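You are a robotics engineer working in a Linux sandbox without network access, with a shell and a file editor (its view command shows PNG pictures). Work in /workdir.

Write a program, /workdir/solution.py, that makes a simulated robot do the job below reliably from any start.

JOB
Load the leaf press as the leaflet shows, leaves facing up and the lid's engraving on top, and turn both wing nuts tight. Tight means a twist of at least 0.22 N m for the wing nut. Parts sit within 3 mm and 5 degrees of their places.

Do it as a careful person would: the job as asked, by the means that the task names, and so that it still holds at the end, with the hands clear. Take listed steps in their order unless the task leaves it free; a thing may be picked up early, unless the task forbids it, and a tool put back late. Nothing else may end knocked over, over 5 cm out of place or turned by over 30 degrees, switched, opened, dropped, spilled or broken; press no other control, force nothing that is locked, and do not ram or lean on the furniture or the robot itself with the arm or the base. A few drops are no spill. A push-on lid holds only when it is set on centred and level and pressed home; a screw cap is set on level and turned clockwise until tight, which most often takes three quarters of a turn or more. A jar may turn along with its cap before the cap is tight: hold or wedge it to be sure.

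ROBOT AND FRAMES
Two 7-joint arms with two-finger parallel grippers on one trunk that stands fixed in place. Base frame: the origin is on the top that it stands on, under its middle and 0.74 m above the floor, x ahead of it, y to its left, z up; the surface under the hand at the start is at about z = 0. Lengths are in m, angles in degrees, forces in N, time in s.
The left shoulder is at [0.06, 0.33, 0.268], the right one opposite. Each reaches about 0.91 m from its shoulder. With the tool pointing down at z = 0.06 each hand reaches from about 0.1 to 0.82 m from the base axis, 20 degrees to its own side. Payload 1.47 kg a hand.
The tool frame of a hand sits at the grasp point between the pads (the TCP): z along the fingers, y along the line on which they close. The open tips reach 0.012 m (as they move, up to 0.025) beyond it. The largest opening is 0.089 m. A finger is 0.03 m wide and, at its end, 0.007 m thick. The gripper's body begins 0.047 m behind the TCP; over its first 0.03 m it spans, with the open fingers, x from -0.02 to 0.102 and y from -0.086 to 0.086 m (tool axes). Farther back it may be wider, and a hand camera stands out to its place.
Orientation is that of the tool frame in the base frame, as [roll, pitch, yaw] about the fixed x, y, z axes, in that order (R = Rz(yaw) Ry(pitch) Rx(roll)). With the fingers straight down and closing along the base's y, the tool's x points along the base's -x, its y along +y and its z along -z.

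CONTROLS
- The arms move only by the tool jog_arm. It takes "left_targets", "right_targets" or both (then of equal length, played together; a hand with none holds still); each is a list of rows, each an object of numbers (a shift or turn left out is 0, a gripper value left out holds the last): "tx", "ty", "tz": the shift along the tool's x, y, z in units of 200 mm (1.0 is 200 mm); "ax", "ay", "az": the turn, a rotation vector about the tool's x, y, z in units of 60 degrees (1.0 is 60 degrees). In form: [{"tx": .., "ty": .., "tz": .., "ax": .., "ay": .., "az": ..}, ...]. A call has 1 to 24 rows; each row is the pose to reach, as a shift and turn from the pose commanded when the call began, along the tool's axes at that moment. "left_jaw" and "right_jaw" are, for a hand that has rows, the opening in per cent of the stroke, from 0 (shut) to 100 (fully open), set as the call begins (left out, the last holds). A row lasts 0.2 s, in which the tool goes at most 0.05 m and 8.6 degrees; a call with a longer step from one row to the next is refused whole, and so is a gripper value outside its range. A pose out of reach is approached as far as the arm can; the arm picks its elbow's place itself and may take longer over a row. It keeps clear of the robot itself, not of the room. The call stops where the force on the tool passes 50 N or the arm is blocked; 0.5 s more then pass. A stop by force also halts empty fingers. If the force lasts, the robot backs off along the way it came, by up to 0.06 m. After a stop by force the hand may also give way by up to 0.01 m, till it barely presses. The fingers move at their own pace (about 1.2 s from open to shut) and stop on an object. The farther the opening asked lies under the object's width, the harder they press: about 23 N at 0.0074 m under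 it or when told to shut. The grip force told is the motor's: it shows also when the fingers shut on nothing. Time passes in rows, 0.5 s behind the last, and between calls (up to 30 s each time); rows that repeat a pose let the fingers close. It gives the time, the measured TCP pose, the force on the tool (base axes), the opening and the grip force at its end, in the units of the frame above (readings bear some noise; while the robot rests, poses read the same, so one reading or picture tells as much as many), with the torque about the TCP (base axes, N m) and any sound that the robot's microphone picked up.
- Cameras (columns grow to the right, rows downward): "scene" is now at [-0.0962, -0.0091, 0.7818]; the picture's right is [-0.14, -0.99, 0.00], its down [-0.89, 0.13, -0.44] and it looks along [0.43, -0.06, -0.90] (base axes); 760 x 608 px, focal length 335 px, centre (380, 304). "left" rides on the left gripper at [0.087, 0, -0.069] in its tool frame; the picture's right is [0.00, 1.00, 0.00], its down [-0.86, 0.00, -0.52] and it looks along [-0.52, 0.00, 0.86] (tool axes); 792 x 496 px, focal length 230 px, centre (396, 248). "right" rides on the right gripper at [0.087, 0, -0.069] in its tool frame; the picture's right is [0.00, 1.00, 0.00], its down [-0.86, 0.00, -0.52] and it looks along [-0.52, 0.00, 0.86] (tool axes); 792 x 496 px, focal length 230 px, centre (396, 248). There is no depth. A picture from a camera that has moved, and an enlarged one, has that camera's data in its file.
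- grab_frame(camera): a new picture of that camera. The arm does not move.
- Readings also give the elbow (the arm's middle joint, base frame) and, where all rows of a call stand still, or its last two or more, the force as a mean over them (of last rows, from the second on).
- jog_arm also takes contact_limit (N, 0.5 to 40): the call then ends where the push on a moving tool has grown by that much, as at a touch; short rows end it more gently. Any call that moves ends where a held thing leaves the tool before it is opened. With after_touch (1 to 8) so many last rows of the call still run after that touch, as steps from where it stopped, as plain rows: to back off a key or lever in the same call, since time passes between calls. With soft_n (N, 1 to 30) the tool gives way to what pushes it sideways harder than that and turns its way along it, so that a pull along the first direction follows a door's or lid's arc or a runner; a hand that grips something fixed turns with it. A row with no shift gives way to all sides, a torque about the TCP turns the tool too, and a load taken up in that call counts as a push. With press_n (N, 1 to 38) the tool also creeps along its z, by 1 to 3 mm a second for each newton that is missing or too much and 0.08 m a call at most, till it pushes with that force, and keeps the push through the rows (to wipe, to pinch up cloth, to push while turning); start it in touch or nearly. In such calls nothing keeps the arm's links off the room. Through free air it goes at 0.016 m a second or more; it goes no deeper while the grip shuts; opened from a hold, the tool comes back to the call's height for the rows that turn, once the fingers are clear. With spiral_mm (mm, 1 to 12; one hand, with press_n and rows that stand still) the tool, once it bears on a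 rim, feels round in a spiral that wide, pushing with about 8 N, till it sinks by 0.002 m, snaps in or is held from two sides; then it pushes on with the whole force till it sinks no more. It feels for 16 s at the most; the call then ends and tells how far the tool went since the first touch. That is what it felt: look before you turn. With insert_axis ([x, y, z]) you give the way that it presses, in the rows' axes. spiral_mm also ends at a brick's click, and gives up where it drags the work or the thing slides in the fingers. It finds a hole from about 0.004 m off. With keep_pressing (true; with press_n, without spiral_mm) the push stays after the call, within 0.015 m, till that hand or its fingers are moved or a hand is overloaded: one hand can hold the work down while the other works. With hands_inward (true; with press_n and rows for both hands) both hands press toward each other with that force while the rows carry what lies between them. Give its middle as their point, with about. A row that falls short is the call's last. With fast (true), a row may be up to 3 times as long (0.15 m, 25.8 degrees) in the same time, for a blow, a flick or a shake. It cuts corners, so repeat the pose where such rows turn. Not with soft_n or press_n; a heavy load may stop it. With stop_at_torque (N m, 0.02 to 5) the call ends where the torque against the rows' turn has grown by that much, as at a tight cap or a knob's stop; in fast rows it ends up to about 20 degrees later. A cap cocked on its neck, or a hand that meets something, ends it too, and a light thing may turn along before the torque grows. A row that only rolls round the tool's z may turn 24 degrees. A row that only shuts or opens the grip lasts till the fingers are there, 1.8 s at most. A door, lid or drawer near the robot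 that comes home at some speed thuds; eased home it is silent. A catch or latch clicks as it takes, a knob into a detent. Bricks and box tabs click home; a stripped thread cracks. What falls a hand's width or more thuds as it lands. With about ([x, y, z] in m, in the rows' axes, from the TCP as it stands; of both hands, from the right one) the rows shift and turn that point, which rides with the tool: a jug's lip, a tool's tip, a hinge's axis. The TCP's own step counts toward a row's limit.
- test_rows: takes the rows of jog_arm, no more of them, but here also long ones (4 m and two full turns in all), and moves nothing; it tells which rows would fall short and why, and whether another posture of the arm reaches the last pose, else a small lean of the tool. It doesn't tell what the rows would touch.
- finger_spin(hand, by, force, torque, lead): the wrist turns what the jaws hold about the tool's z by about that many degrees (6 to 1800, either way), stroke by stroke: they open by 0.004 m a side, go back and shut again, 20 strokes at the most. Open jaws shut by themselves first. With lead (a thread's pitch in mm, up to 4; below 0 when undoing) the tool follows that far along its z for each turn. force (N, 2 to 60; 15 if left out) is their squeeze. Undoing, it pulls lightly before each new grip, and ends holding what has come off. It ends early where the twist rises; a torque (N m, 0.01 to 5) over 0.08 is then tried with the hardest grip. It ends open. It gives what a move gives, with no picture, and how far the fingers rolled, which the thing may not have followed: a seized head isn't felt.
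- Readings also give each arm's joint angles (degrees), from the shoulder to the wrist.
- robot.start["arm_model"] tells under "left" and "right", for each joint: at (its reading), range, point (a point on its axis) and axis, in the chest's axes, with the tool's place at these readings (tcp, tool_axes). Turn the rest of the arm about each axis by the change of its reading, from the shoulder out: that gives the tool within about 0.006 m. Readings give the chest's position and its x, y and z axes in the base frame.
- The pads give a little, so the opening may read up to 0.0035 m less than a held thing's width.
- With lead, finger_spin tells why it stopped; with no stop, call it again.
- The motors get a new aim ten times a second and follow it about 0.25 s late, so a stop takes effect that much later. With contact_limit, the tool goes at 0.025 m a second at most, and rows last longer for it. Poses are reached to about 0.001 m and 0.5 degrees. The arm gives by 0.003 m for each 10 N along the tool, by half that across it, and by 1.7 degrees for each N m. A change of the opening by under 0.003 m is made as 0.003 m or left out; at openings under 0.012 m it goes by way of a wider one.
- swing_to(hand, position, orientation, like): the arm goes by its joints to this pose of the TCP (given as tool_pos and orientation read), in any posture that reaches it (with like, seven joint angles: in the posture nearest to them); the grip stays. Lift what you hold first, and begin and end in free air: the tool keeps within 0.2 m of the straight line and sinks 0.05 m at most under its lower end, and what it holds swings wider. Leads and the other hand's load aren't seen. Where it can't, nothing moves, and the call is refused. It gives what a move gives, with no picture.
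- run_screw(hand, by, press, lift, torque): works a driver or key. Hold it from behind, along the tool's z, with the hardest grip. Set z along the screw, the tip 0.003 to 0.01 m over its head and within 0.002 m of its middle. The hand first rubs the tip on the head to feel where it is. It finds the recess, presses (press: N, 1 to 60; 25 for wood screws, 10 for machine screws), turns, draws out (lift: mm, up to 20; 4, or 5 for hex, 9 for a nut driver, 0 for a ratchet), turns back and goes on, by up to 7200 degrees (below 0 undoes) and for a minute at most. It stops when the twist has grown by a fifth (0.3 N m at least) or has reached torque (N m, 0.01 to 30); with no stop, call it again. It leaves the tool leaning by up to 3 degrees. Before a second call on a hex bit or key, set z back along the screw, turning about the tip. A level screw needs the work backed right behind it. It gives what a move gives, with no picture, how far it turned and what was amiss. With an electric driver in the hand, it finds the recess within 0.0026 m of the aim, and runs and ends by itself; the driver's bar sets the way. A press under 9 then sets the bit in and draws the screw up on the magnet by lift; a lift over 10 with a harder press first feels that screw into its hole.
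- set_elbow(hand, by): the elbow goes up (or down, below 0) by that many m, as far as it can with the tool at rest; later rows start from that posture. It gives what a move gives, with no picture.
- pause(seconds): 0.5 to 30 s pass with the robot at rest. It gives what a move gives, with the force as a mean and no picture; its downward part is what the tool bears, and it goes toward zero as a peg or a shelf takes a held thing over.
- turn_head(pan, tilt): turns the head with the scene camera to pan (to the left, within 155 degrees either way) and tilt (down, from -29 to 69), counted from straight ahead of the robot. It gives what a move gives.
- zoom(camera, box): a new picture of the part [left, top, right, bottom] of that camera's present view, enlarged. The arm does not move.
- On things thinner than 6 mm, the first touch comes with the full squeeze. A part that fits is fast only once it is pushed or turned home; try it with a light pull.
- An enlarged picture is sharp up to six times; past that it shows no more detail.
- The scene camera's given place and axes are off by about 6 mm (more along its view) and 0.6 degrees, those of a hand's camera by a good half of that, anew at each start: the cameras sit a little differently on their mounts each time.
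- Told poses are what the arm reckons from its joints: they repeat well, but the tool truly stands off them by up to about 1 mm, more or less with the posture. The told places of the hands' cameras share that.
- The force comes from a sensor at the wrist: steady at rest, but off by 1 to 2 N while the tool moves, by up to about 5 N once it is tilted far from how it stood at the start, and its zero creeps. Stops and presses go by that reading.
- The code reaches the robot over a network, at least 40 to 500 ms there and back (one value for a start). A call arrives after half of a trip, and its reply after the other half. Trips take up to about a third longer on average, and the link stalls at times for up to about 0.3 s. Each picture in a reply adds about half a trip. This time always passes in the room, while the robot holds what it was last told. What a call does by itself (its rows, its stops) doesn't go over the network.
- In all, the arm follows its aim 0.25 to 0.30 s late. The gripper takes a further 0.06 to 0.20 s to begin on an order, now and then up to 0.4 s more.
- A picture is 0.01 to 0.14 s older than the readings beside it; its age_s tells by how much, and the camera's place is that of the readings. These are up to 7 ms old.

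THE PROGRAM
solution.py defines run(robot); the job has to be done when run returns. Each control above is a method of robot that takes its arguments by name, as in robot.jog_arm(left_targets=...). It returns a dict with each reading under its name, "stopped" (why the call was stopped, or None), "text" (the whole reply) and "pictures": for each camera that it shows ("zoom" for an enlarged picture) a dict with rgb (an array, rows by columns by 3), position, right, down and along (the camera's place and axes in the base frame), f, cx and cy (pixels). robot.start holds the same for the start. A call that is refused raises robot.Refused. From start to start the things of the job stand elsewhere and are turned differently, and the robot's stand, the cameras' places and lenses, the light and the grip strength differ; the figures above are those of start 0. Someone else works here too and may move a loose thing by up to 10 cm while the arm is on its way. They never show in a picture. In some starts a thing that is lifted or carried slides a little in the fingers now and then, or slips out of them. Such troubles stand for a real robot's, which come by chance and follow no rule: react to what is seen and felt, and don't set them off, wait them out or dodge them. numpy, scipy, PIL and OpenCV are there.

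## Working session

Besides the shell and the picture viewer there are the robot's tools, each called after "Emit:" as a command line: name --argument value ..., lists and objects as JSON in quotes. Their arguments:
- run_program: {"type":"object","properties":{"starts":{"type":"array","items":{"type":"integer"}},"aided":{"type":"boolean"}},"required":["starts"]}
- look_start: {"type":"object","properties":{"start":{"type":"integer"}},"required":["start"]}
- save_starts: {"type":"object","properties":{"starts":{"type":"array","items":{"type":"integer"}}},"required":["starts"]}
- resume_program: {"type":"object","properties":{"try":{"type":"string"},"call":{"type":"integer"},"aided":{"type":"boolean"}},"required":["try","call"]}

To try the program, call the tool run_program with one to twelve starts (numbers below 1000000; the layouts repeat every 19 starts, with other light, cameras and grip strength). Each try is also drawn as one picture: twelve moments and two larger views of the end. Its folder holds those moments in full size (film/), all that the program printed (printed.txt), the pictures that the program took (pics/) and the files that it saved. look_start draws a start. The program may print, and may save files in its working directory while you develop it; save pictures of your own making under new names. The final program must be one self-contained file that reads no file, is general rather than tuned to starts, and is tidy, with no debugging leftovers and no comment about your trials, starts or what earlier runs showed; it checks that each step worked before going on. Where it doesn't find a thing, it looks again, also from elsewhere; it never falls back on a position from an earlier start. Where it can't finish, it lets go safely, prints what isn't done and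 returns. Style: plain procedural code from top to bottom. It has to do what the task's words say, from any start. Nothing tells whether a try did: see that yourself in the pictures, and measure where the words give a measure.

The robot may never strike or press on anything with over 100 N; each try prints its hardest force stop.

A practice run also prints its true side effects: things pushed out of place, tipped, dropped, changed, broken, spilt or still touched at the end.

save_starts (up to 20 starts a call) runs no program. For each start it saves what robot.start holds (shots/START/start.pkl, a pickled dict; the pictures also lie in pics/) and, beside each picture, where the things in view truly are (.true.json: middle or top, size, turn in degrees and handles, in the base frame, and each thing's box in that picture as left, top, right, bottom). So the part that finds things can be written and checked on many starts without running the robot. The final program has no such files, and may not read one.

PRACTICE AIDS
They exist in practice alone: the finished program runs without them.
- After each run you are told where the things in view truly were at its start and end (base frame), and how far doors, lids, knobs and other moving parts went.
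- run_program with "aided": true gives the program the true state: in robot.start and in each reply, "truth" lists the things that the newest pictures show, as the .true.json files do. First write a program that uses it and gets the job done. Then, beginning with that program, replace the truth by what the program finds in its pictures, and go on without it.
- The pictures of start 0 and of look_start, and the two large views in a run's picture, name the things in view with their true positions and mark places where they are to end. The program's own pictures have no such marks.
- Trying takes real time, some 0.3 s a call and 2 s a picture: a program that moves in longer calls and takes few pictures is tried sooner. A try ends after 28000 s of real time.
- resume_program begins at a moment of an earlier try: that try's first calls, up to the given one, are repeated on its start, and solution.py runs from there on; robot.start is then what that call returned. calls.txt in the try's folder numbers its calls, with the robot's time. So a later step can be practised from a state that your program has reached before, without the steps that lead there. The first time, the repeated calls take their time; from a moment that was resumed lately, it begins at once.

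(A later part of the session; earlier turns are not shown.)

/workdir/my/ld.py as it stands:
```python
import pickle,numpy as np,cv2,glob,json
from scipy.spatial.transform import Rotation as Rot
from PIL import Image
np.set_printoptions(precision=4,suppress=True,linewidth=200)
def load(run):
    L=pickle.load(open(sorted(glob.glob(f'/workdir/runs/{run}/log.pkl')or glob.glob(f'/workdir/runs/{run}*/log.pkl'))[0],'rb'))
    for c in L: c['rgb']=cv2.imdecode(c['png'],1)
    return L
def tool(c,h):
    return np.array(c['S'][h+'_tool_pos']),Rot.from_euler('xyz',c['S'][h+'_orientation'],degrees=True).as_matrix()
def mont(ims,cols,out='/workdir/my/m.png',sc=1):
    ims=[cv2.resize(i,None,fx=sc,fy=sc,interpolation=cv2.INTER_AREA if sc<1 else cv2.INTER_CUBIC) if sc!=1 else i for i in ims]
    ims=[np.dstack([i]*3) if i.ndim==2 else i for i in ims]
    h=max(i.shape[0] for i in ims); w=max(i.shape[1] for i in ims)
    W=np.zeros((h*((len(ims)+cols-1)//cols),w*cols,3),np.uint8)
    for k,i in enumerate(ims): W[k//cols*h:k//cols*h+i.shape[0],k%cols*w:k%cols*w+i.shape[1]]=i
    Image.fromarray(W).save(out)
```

View /workdir/my/m.png

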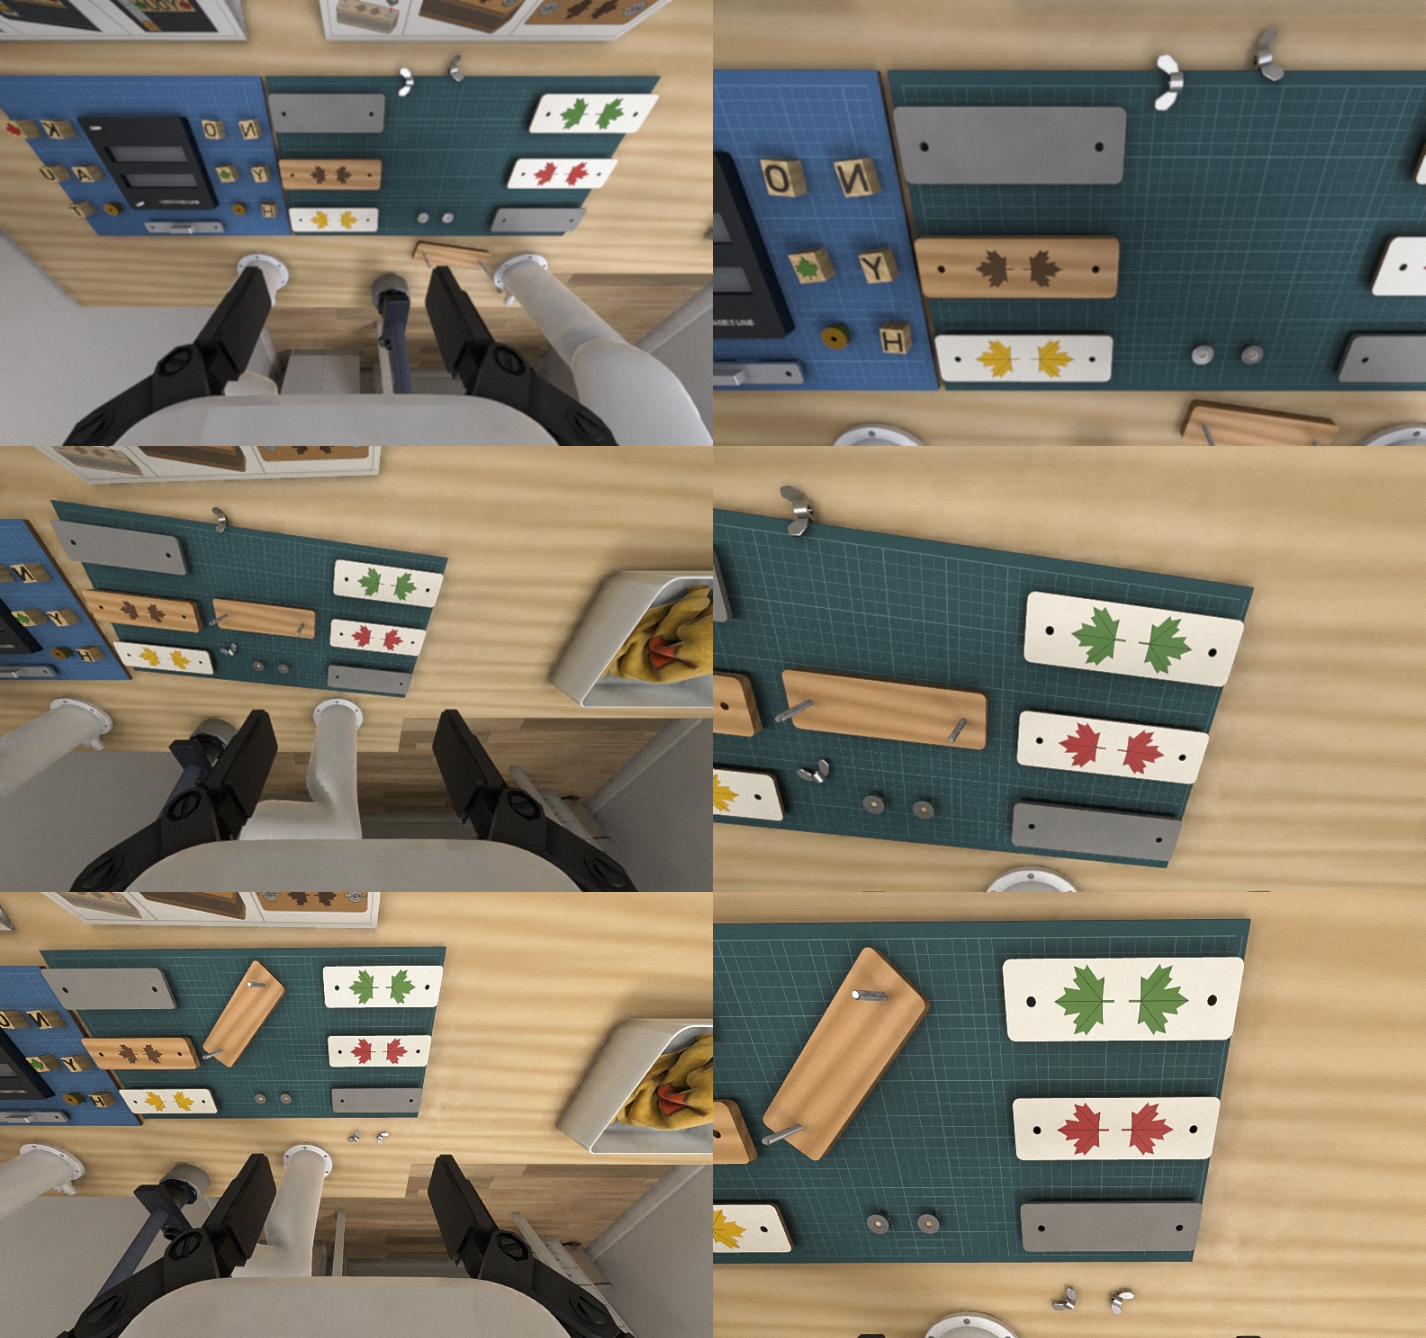

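```bash
cd /workdir/my; python -c "
from ld import *
ims=[]
def crop(c,w=130):
    return c['rgb'][248-w:248+w,396-w:396+w]
for s in (2,5,8,14,17,18):
    L=load('013_start%d'%s)
    ims+=[crop(c) for c in L if 'z:nut' in c['tag']]
mont(ims,6,sc=.9)
ims=[]
for s in (2,5,8,14,17,18):
    L=load('013_start%d'%s)
    ims+=[crop(c) for c in L if 'z:bolt' in c['tag']]+[c['rgb'][248-130:248+130,396-200:396+200][:,k:k+260] for c in L if 'z:washer' in c['tag'] for k in (70,)]
mont(ims,6,'m2.png',sc=.9)"
```

```text
(no output)
```

View /workdir/my/m.png

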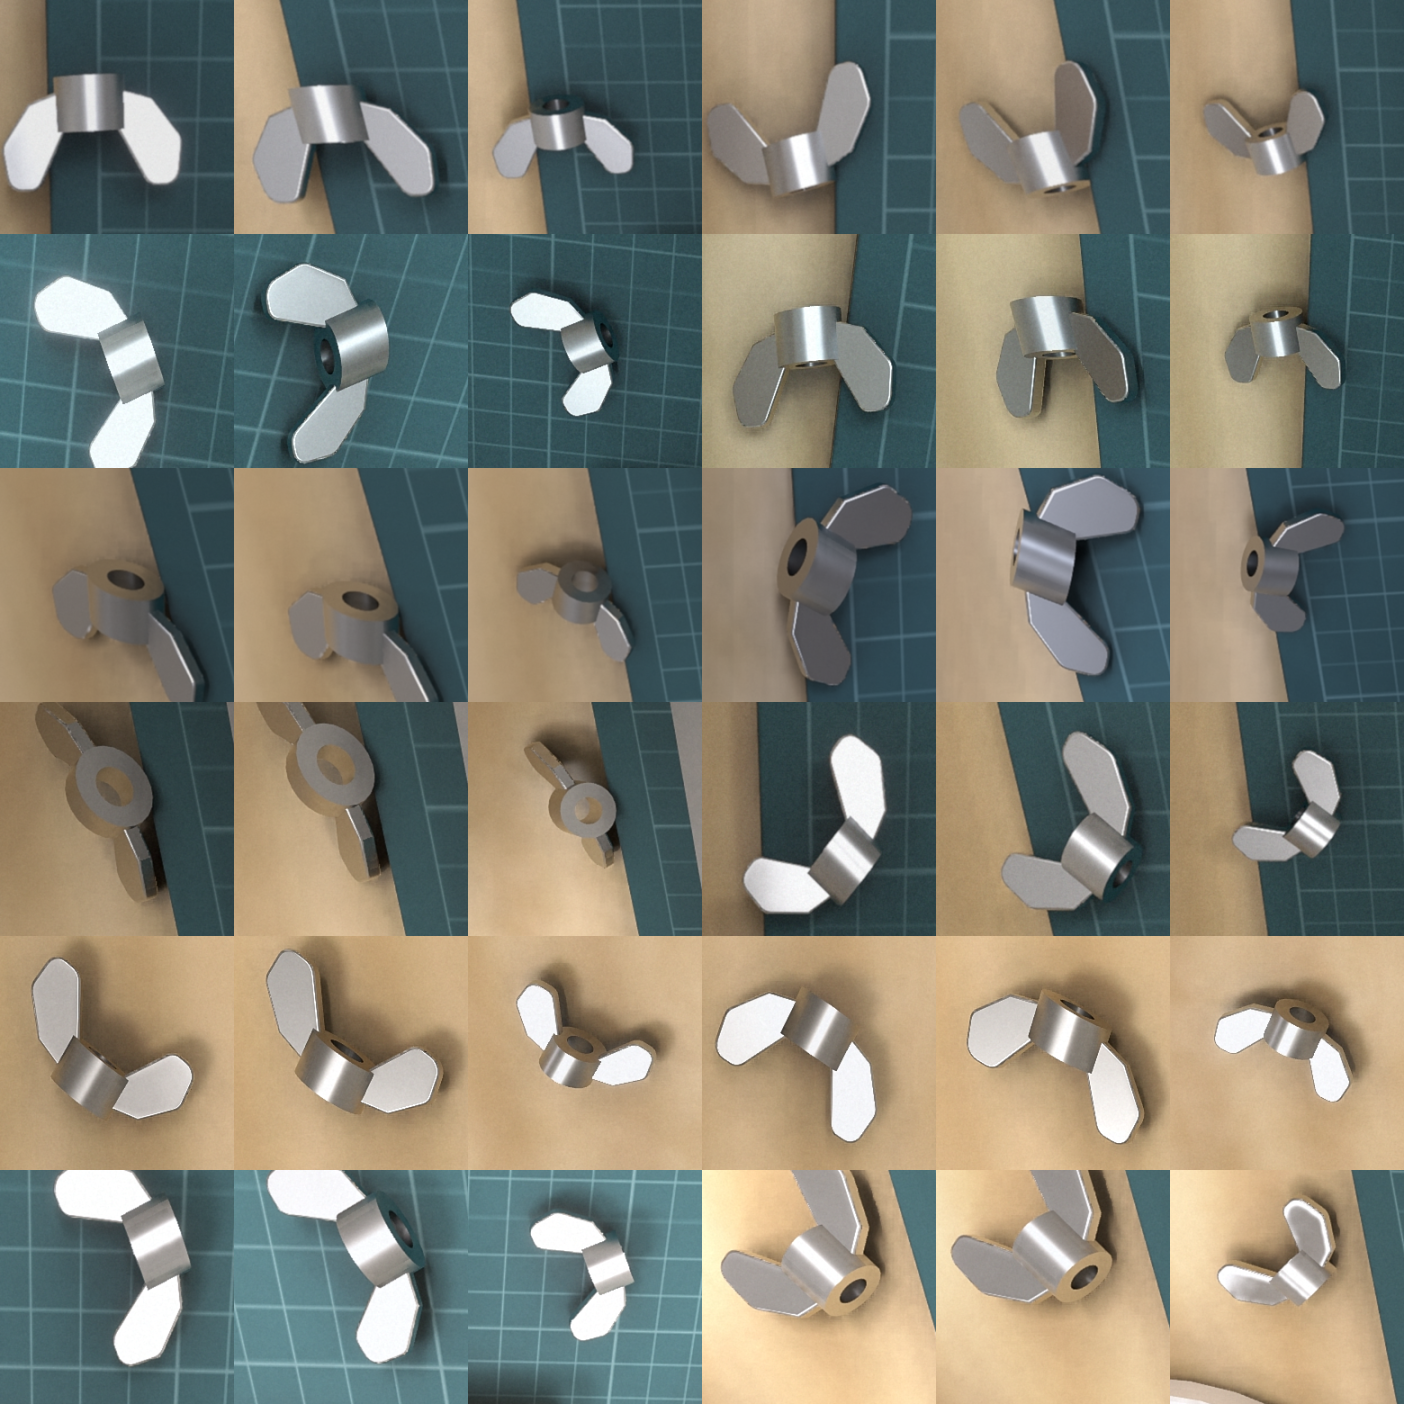

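View /workdir/my/m2.png

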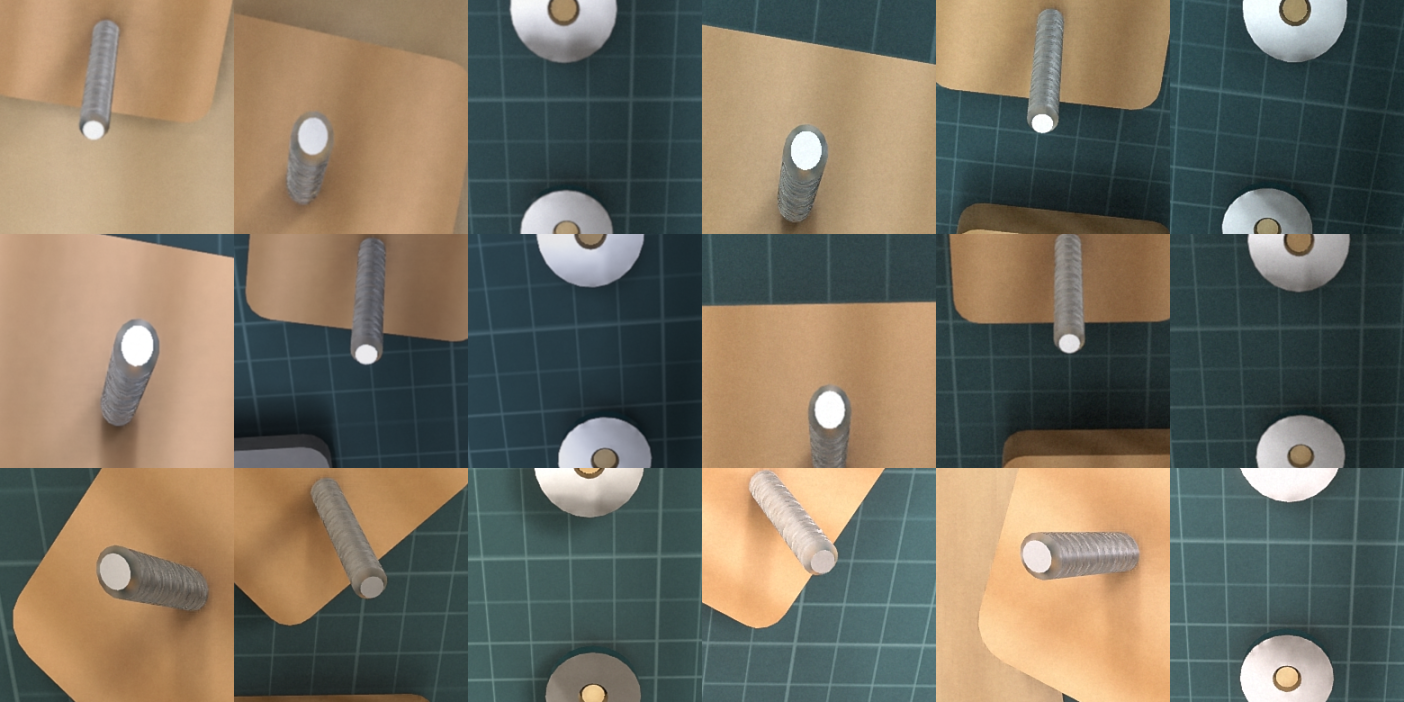

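```bash
cd /workdir; ls; ls my runs; cat my/lib0.py; cat my/ld.py; cat my/ba.py
```

```text
my
pics
runs
shots
solution.py
start0
my:
ba.py
ba2.py
geo.py
k2.py
kin.py
ld.py
leaflet.png
lib0.py
m.png
m2.png
mont.py
mount.py
scenes0.png
scenes1.png
scenes2.png
scenes3.png
tab.py

runs:
002_start0
003_start0
004_start0
005_start0
006_start0
007_start0
008_start0
009_start0
010_start0
011_start0
012_start0
013_start14
013_start17
013_start18
013_start2
013_start5
013_start8
import numpy as np, cv2, pickle, time
from scipy.spatial.transform import Rotation as Rot
from PIL import Image
S={}
def note(r):
    for k,v in r.items():
        if k not in('pictures',): S[k]=v
    return r
def pose(h):
    return np.array(S[h+'_tool_pos']), Rot.from_euler('xyz',S[h+'_orientation'],degrees=True).as_matrix()
def down(yaw,tilt=0):
    return (Rot.from_euler('z',yaw,degrees=True)*Rot.from_euler('y',180+tilt,degrees=True)).as_matrix()
def rows_to(h,p,R,step=0.045,astep=8):
    p0,R0=pose(h)
    d=R0.T@(np.array(p)-p0); w=Rot.from_matrix(R0.T@R).as_rotvec(degrees=True)
    n=max(1,int(np.ceil(max(np.linalg.norm(d)/step,np.linalg.norm(w)/astep))))
    return [dict(zip(('tx','ty','tz','ax','ay','az'),map(float,np.r_[d*i/n/0.2,w*i/n/60]))) for i in range(1,n+1)]
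def move(robot,h,p,R,jaw=None,step=0.045,**kw):
    while True:
        rows=rows_to(h,p,R,step)
        a={h+'_targets':rows[:24]}
        if jaw is not None: a[h+'_jaw']=jaw
        r=note(robot.jog_arm(**a,**kw))
        if len(rows)<=24 or r['stopped']: break
    print('move',h,np.round(p,4),'->',S[h+'_tool_pos'],S[h+'_orientation'],S[h+'_joint angles'],S[h+'_ft_force'],S[h+'_opening'],r['stopped'],list(r['pictures']))
    return r
def proj(c,P):
    d=np.array(P)-c['position']
    return np.array([c['cx']+c['f']*(d@c['right'])/(d@c['along']),c['cy']+c['f']*(d@c['down'])/(d@c['along'])])
def zoom_at(robot,cam,c,P,w):
    u,v=proj(c,P); H,W=c['rgb'].shape[:2]; h=w*H/W
    u=np.clip(u,w/2,W-w/2); v=np.clip(v,h/2,H-h/2)
    r=robot.zoom(camera=cam,box=[float(u-w/2),float(v-h/2),float(u+w/2),float(v+h/2)])
    return r
def thing(name,k=0):
    return [t for t in S['truth'] if t['name']==name][k]
LOG=[]
def keep(tag,r):
    c=dict(list(r['pictures'].values())[0]); c['tag']=tag
    c['S']={k:v for k,v in S.items() if k!='text'}
    c['png']=cv2.imencode('.png',c['rgb'])[1]; d=dict(c); del d['rgb']
    LOG.append(d); return c
def grab(robot,h,tag=''):
    r=robot.grab_frame(camera=h)
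    if 'truth' in r: S['truth']=r['truth']
    return keep(h+':'+tag,r)
def zm(robot,h,c,P,w,tag=''):
    return keep(h+':z:'+tag,zoom_at(robot,h,c,P,w))
def dump(): pickle.dump(LOG,open('log.pkl','wb'))
def over(robot,h,P,dist,yaw,tilt=0):
    R=down(yaw,tilt); return move(robot,h,np.array(P)+[0,0,dist]-R@[0.087,0,-0.069],R)
def row(d,w=(0,0,0)): return dict(zip(('tx','ty','tz','ax','ay','az'),map(float,np.r_[np.array(d)/0.2,np.array(w)/60])))
def swing(robot,h,p,R,like):
    try:
        r=note(robot.swing_to(hand=h,position=list(map(float,p)),orientation=list(map(float,Rot.from_matrix(R).as_euler('xyz',degrees=True))),like=like))
        print('swing',h,p,like,'->',S[h+'_tool_pos'],S[h+'_orientation'],S[h+'_joint angles'],r['stopped'],S['time']); return True
    except robot.Refused as e: print('REFUSED',h,p,like,e)
def jaw(robot,h,w):
    r=note(robot.jog_arm(**{h+'_targets':[row([0,0,0])],h+'_jaw':float(np.clip(w/0.089*100,0,100))})); print('jaw',w,S[h+'_opening'],S[h+'_gripper_force'],S[h+'_ft_force'],S['time']); return r
def nuts(): return [(t['centre'],t['yaw'],t['tilt'],t['foot_top_z']) for t in S['truth'] if t['name']=='wing nut']
def reach(w): return np.interp(w,[0,.0133,.0221,.0359,.0528,.0707,.0889],[.0243,.0252,.0253,.0245,.0223,.0185,.0125])
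def qmove(robot,h,p,R,step=.045,**kw):
    rows=rows_to(h,p,R,step)
    return note(robot.jog_arm(**{h+'_targets':rows[:24]},**kw))
def align(robot,h,p,R,tol=.0004):
    for i in range(6):
        q,Q=pose(h); e=np.array(p)-q; a=Rot.from_matrix(R@Q.T).as_rotvec(degrees=True)
        if np.linalg.norm(e[:2])<tol and abs(a[2])<.2 and abs(e[2])<.002: return
        qmove(robot,h,p,R)
def vert(robot,h,z,step=.045,**kw):
    p,R=pose(h); return qmove(robot,h,[p[0],p[1],z],R,step=step,**kw)
def truth(robot,h,names):
    r=robot.grab_frame(camera=h); c=keep(h,r); S['truth']=r['truth']
    print([(t['name'],t['centre'],t['yaw'],t['tilt']) for t in r['truth'] if any(n in t['name'] for n in names)]); return c
def state(h,tag=''): print(tag,S['time'],S[h+'_tool_pos'],S[h+'_orientation'],'F',S[h+'_ft_force'],'T',S[h+'_wrist_torque'],S[h+'_opening'],S[h+'_gripper_force'],S[h+'_joint angles'][6],S['stopped'],[l for l in S['text'].split('\n') if 'sound' in l or 'hear' in l])
import pickle,numpy as np,cv2,glob,json
from scipy.spatial.transform import Rotation as Rot
from PIL import Image
np.set_printoptions(precision=4,suppress=True,linewidth=200)
def load(run):
    L=pickle.load(open(sorted(glob.glob(f'/workdir/runs/{run}/log.pkl')or glob.glob(f'/workdir/runs/{run}*/log.pkl'))[0],'rb'))
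    for c in L: c['rgb']=cv2.imdecode(c['png'],1)
    return L
def tool(c,h):
    return np.array(c['S'][h+'_tool_pos']),Rot.from_euler('xyz',c['S'][h+'_orientation'],degrees=True).as_matrix()
def mont(ims,cols,out='/workdir/my/m.png',sc=1):
    ims=[cv2.resize(i,None,fx=sc,fy=sc,interpolation=cv2.INTER_AREA if sc<1 else cv2.INTER_CUBIC) if sc!=1 else i for i in ims]
    ims=[np.dstack([i]*3) if i.ndim==2 else i for i in ims]
    h=max(i.shape[0] for i in ims); w=max(i.shape[1] for i in ims)
    W=np.zeros((h*((len(ims)+cols-1)//cols),w*cols,3),np.uint8)
    for k,i in enumerate(ims): W[k//cols*h:k//cols*h+i.shape[0],k%cols*w:k%cols*w+i.shape[1]]=i
    Image.fromarray(W).save(out)
from ld import *
from scipy.optimize import least_squares
from scipy.ndimage import map_coordinates,gaussian_filter1d
L=load('003')
MOUNT=np.array([0.0868,0,-0.0695])
def camR(c): return np.stack([c['right'],c['down'],c['along']],1)
def proj(c,P,pos,R):
    d=(P-pos)@R
    return np.stack([c['cx']+c['f']*d[:,0]/d[:,2],c['cy']+c['f']*d[:,1]/d[:,2]],1)
def outline(l=.18,w=.054):
    P=[];N=[]
    for s in(1,-1):
        for x in np.linspace(-.08,.08,33): P.append([x,s*w/2,0]);N.append([0,s,0])
        for y in np.linspace(-.018,.018,10): P.append([s*l/2,y,0]);N.append([s,0,0])
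    return np.array(P),np.array(N,float)
def edges(img,u,n,reach):
    t=np.arange(-reach,reach+.01,.25)
    X=u[:,None]+t[None,:,None]*n[:,None]
    v=map_coordinates(img,[X[...,1]-.5,X[...,0]-.5],order=1,cval=np.nan)
    g=-gaussian_filter1d(v,3,axis=1,order=1)*4
    ok=np.isfinite(g).all(1); g=np.nan_to_num(g)
    k=np.clip(g.argmax(1),1,len(t)-2); i=np.arange(len(u))
    a,b,c=g[i,k-1],g[i,k],g[i,k+1]
    off=t[k]+.25*np.clip(.5*(a-c)/np.minimum(a-2*b+c,-1e-6),-1,1)
    return u+off[:,None]*n,ok&(b>8)&(k>1)&(k<len(t)-2)
T=[t for t in L[0]['S']['truth'] if 'blotter' in t['name'] or 'lid' in t['name']]
T=[dict(centre=c,z=z) for c,z in(([.327,-.325],.026),([.225,.098],.026),([.425,-.324],.026),([.323,.099],.033))]
for h in('right','left'):
  for mode in('cam','tool'):
    C=[c for c in L if c['tag']==h+':cal']
    base=[]
    for c in C:
        R=camR(c); p,Rt=tool(c,h)
        base.append((c['position'] if mode=='cam' else p+Rt@MOUNT,R))
    P0,N0=outline()
    x=np.r_[np.zeros(6),np.ravel([[*t['centre'],np.radians(-89)] for t in T]),0,0]
    def cam(x,i,e=None):
        p,R=base[i]; p=p+R@x[:3]; R=R@Rot.from_rotvec(x[3:6]).as_matrix()
        if e is not None: p=p+e[:3]; R=Rot.from_rotvec(e[3:]).as_matrix()@R
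        return p,R
    def pts(x):
        PP=[];NN=[]
        for k,t in enumerate(T):
            a=x[6+3*k:9+3*k]; R=Rot.from_euler('z',a[2]).as_matrix()
            PP.append((P0+N0*np.where(N0[:,:1]!=0,x[-2],x[-1]))@R.T+[a[0],a[1],t['z']]); NN.append(N0@R.T)
        return np.vstack(PP),np.vstack(NN)
    for reach in(7,5,3,2.5):
        P,N=pts(x); M=[]
        for i,c in enumerate(C):
            p,R=cam(x,i); u=proj(c,P,p,R); tt=proj(c,P+1e-4*np.cross(N,[0,0,1]),p,R)-u; n=np.stack([tt[:,1],-tt[:,0]],1); n/=np.linalg.norm(n,axis=1)[:,None]
            n*=np.sign(((proj(c,P+1e-4*N,p,R)-u)*n).sum(1))[:,None]
            m,ok=edges(c['rgb'][...,0].astype(float),u,n,reach); M.append((m,n,ok&(u[:,1]<290)))
        def res1(x,i,P,e=None):
            m,n,ok=M[i]; return ((proj(C[i],P,*cam(x,i,e))-m)*n).sum(1)[ok]
        def res(x):
            P,_=pts(x); return np.concatenate([res1(x,i,P) for i in range(len(C))])
        x=least_squares(res,x,loss='cauchy',f_scale=.5,x_scale=1e-3).x
    r=res(x); print(h,mode,'mad',np.median(abs(r)),x[:3]*1e3,np.degrees(x[3:6]),x[-2:]*1e3); print(x[6:-2].reshape(-1,3))
    P,_=pts(x)
    for i in range(len(C)):
        e=least_squares(lambda e:res1(x,i,P,np.r_[e,0,0,0]),np.zeros(3),loss='cauchy',f_scale=.3,x_scale=1e-3); print('   ',i,e.x*1e3,np.median(abs(e.fun)).round(3),len(e.fun))
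```

```bash
cd /workdir; tail -n +$(( $(wc -l < my/lib0.py) + 1 )) solution.py; cat my/kin.py; cat my/tab.py
```

```text
SH={'left':np.array([.06,.33]),'right':np.array([.06,-.33])}; SG={'left':1,'right':-1}
def like(h,p,yaw):
    d=np.array(p[:2])-SH[h]; az=np.degrees(np.arctan2(d[1],d[0]))
    return [float(-SG[h]*az),-10,0,130,0,60,float((SG[h]*(yaw-az)-180+180)%360-180)]
def go(robot,h,p,yaw): return swing(robot,h,p,down(yaw),like(h,p,yaw))
def park(robot,h): go(robot,h,[.3,.58*SG[h] if h=='right' else .4,.34],90*SG[h])
def look(robot,h,cam,yaw=None):
    yaw=90*SG[h] if yaw is None else yaw
    p=np.array(cam)-down(yaw)@[.087,0,-.069]
    while np.hypot(*(p[:2]-SH[h]))<.24: p[0]+=.005
    return p,yaw
def box(robot,h,b,tag): return keep(h+':z:'+tag,robot.zoom(camera=h,box=b))
ALL={}
def g(robot,h,tag):
    c=grab(robot,h,tag)
    for t in S['truth']: ALL[(t['name'],round(t['centre'][0],2),round(t['centre'][1],2))]=t
    return c
def get(n): return [t for k,t in ALL.items() if k[0]==n]
def run(robot):
    note(robot.start)
    for t in S['truth']: ALL[(t['name'],round(t['centre'][0],2),round(t['centre'][1],2))]=t
    bx,by,_=get('teal project board')[0]['centre']
    park(robot,'left'); h='right'
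    go(robot,h,*look(robot,h,[.44,-.15,.42],180)); c=g(robot,h,'first')
    for h in('right','left'):
        s=SG[h]
        for z,yaws in((.26,(180,90,0)),(.12,(0,90,180))):
            for y in yaws:
                y=y if y else 25*(1 if h=='left' else 1)
                p=[bx+.04,by+s*.212,z]
                if z==.26 and y==180: go(robot,h,p,y*s)
                else: move(robot,h,p,down(y*s))
                g(robot,h,'cal')
        go(robot,h,*look(robot,h,[.44,by+s*.17,.4],180)); c=g(robot,h,'survey'); box(robot,h,[198,45,594,293],'survey')
        for n in get('wing nut'):
            P=np.array(n['centre'])
            if (P[1]<-.2)!=(h=='right'): continue
            for k,o in enumerate(((0,0),(.11,0),(-.06,-s*.13))):
                p,yaw=look(robot,h,[min(P[0]+o[0],.5) if P[0]<.42 or k!=1 else P[0]-.12,P[1]+o[1],.3])
                go(robot,h,p,yaw) if k==0 else move(robot,h,p,down(yaw))
                zm(robot,h,g(robot,h,'nut') if k==0 else dict(c,position=pose(h)[0]+pose(h)[1]@[.087,0,-.069]),P,132,'nut')
                if k==0: c=dict(LOG[-2],rgb=np.zeros((496,792,3)))
        if h=='left':
            b=get('press base')[0]; P=np.array(b['centre']); P[2]+=.032; a=np.radians(b['yaw']); u=np.array([np.cos(a),np.sin(a),0])
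            p,yaw=look(robot,h,[P[0],P[1]-.04,.28]); go(robot,h,p,yaw); c=g(robot,h,'base')
            for k in(1,-1): zm(robot,h,c,P+k*.07*u,132,'bolt')
            W=np.mean([t['centre'] for t in get('steel washer')],0)
            p,yaw=look(robot,h,[W[0],W[1]-.06,.2]); go(robot,h,p,yaw); c=g(robot,h,'washer'); zm(robot,h,c,W,200,'washer')
        else: park(robot,h)
    LOG[0]['all']=list(ALL.values())
    dump()
import pickle,numpy as np
from scipy.spatial.transform import Rotation as Rot
np.set_printoptions(precision=3,suppress=True,linewidth=200)
AM=pickle.load(open('/workdir/shots/0/start.pkl','rb'))['arm_model']
def down(yaw,tilt=0):
    return (Rot.from_euler('z',yaw,degrees=True)*Rot.from_euler('y',180+tilt,degrees=True)).as_matrix()
def fk(h,q):
    m=AM[h]; R=np.eye(3); t=np.array([0,0,.268]); P=[];A=[]
    for a,p,q0,qi in zip(m['axis'],m['point'],m['at'],q):
        a=np.array(a)/np.linalg.norm(a); p=np.array(p); P.append(R@p+t); A.append(R@a)
        Q=Rot.from_rotvec(a*np.radians(qi-q0)).as_matrix(); t=t+R@(p-Q@p); R=R@Q
    return R@m['tcp']+t, R@np.array(m['tool_axes']).T, np.array(P),np.array(A)
def ik(h,p,R,q):
    q=np.array(q,float); lo,hi=np.array(AM[h]['range']).T
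    for i in range(150):
        pp,RR,P,A=fk(h,q); e=np.r_[p-pp,.2*Rot.from_matrix(R@RR.T).as_rotvec()]
        if np.linalg.norm(e)<2e-4: return q
        J=np.vstack([np.cross(A,pp-P).T,.2*A.T]); free=np.ones(7)
        for k in range(3):
            Jf=J*free; dq=np.degrees(Jf.T@np.linalg.solve(Jf@Jf.T+1e-4*np.eye(6),e)); dq*=min(1,12/abs(dq).max())
            b=(q+dq>hi-3)|(q+dq<lo+3)
            if not b.any(): break
            free[b]=0
        q=np.clip(q+dq,lo+3,hi-3)
if __name__=='__main__':
    print(fk('right',[41.3,-3.7,2.6,159.7,0.4,24.1,-46.6])[:2])
    for r in(.24,.22,.2,.18,.16,.14,.12):
        p=np.array([.06+r,-.33,.045])
        for nm,s in(('norm',[0,-10,0,160,0,30,-90]),('flip',[0,-10,0,165,170,-20,90]),('sideA',[70,-90,-85,160,-85,90,-120]),('sideB',[-70,-90,85,160,85,90,-60]),('midA',[40,-45,-50,170,-50,50,-100])):
            q=ik('right',p,down(-90),s)
            if q is not None: print(r,nm,q.round(),'elbow',fk('right',q)[2][3],'wrist',fk('right',q)[2][5])
    for yaw in (0,45,90,135,180,-135,-90,-45):
      for s in ([0,0,0,130,0,-40,0],[0,10,0,120,80,90,0],[0,10,0,120,-80,90,0],[0,10,0,120,170,130,0],[0,10,0,120,80,90,120],[0,10,0,120,-80,90,-120],[0,10,0,120,80,90,-120],[0,10,0,120,-80,90,120]):
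        q=ik('right',np.array([.32,-.1,.09]),down(yaw,-80),s)
        if q is not None: print('horiz',yaw,q.round(),'elbow',fk('right',q)[2][3],'wrist',fk('right',q)[2][5])
    print(down(0,-80))
import json,glob,pickle,sys
for s in map(int,sys.argv[1:]):
    seen={}
    for c in ['scene','left','right']:
        for t in json.load(open(f'shots/{s}/pics/000_{c}.true.json'))['things']:
            seen[(t['name'],tuple(t['centre']))]=t
    st=pickle.load(open(f'shots/{s}/start.pkl','rb'))
    print('==',s,st['left_tool_pos'],st['right_tool_pos'],st['head pan, tilt'],st['pictures']['scene']['position'], st['chest position'])
    for t in seen.values():
        if t['name'].startswith('letter'): continue
        print('  %-20s'%t['name'],t['centre'],t['yaw'],t['tilt'],t['foot_top_z'], t['size'] if s<3 else '')
```

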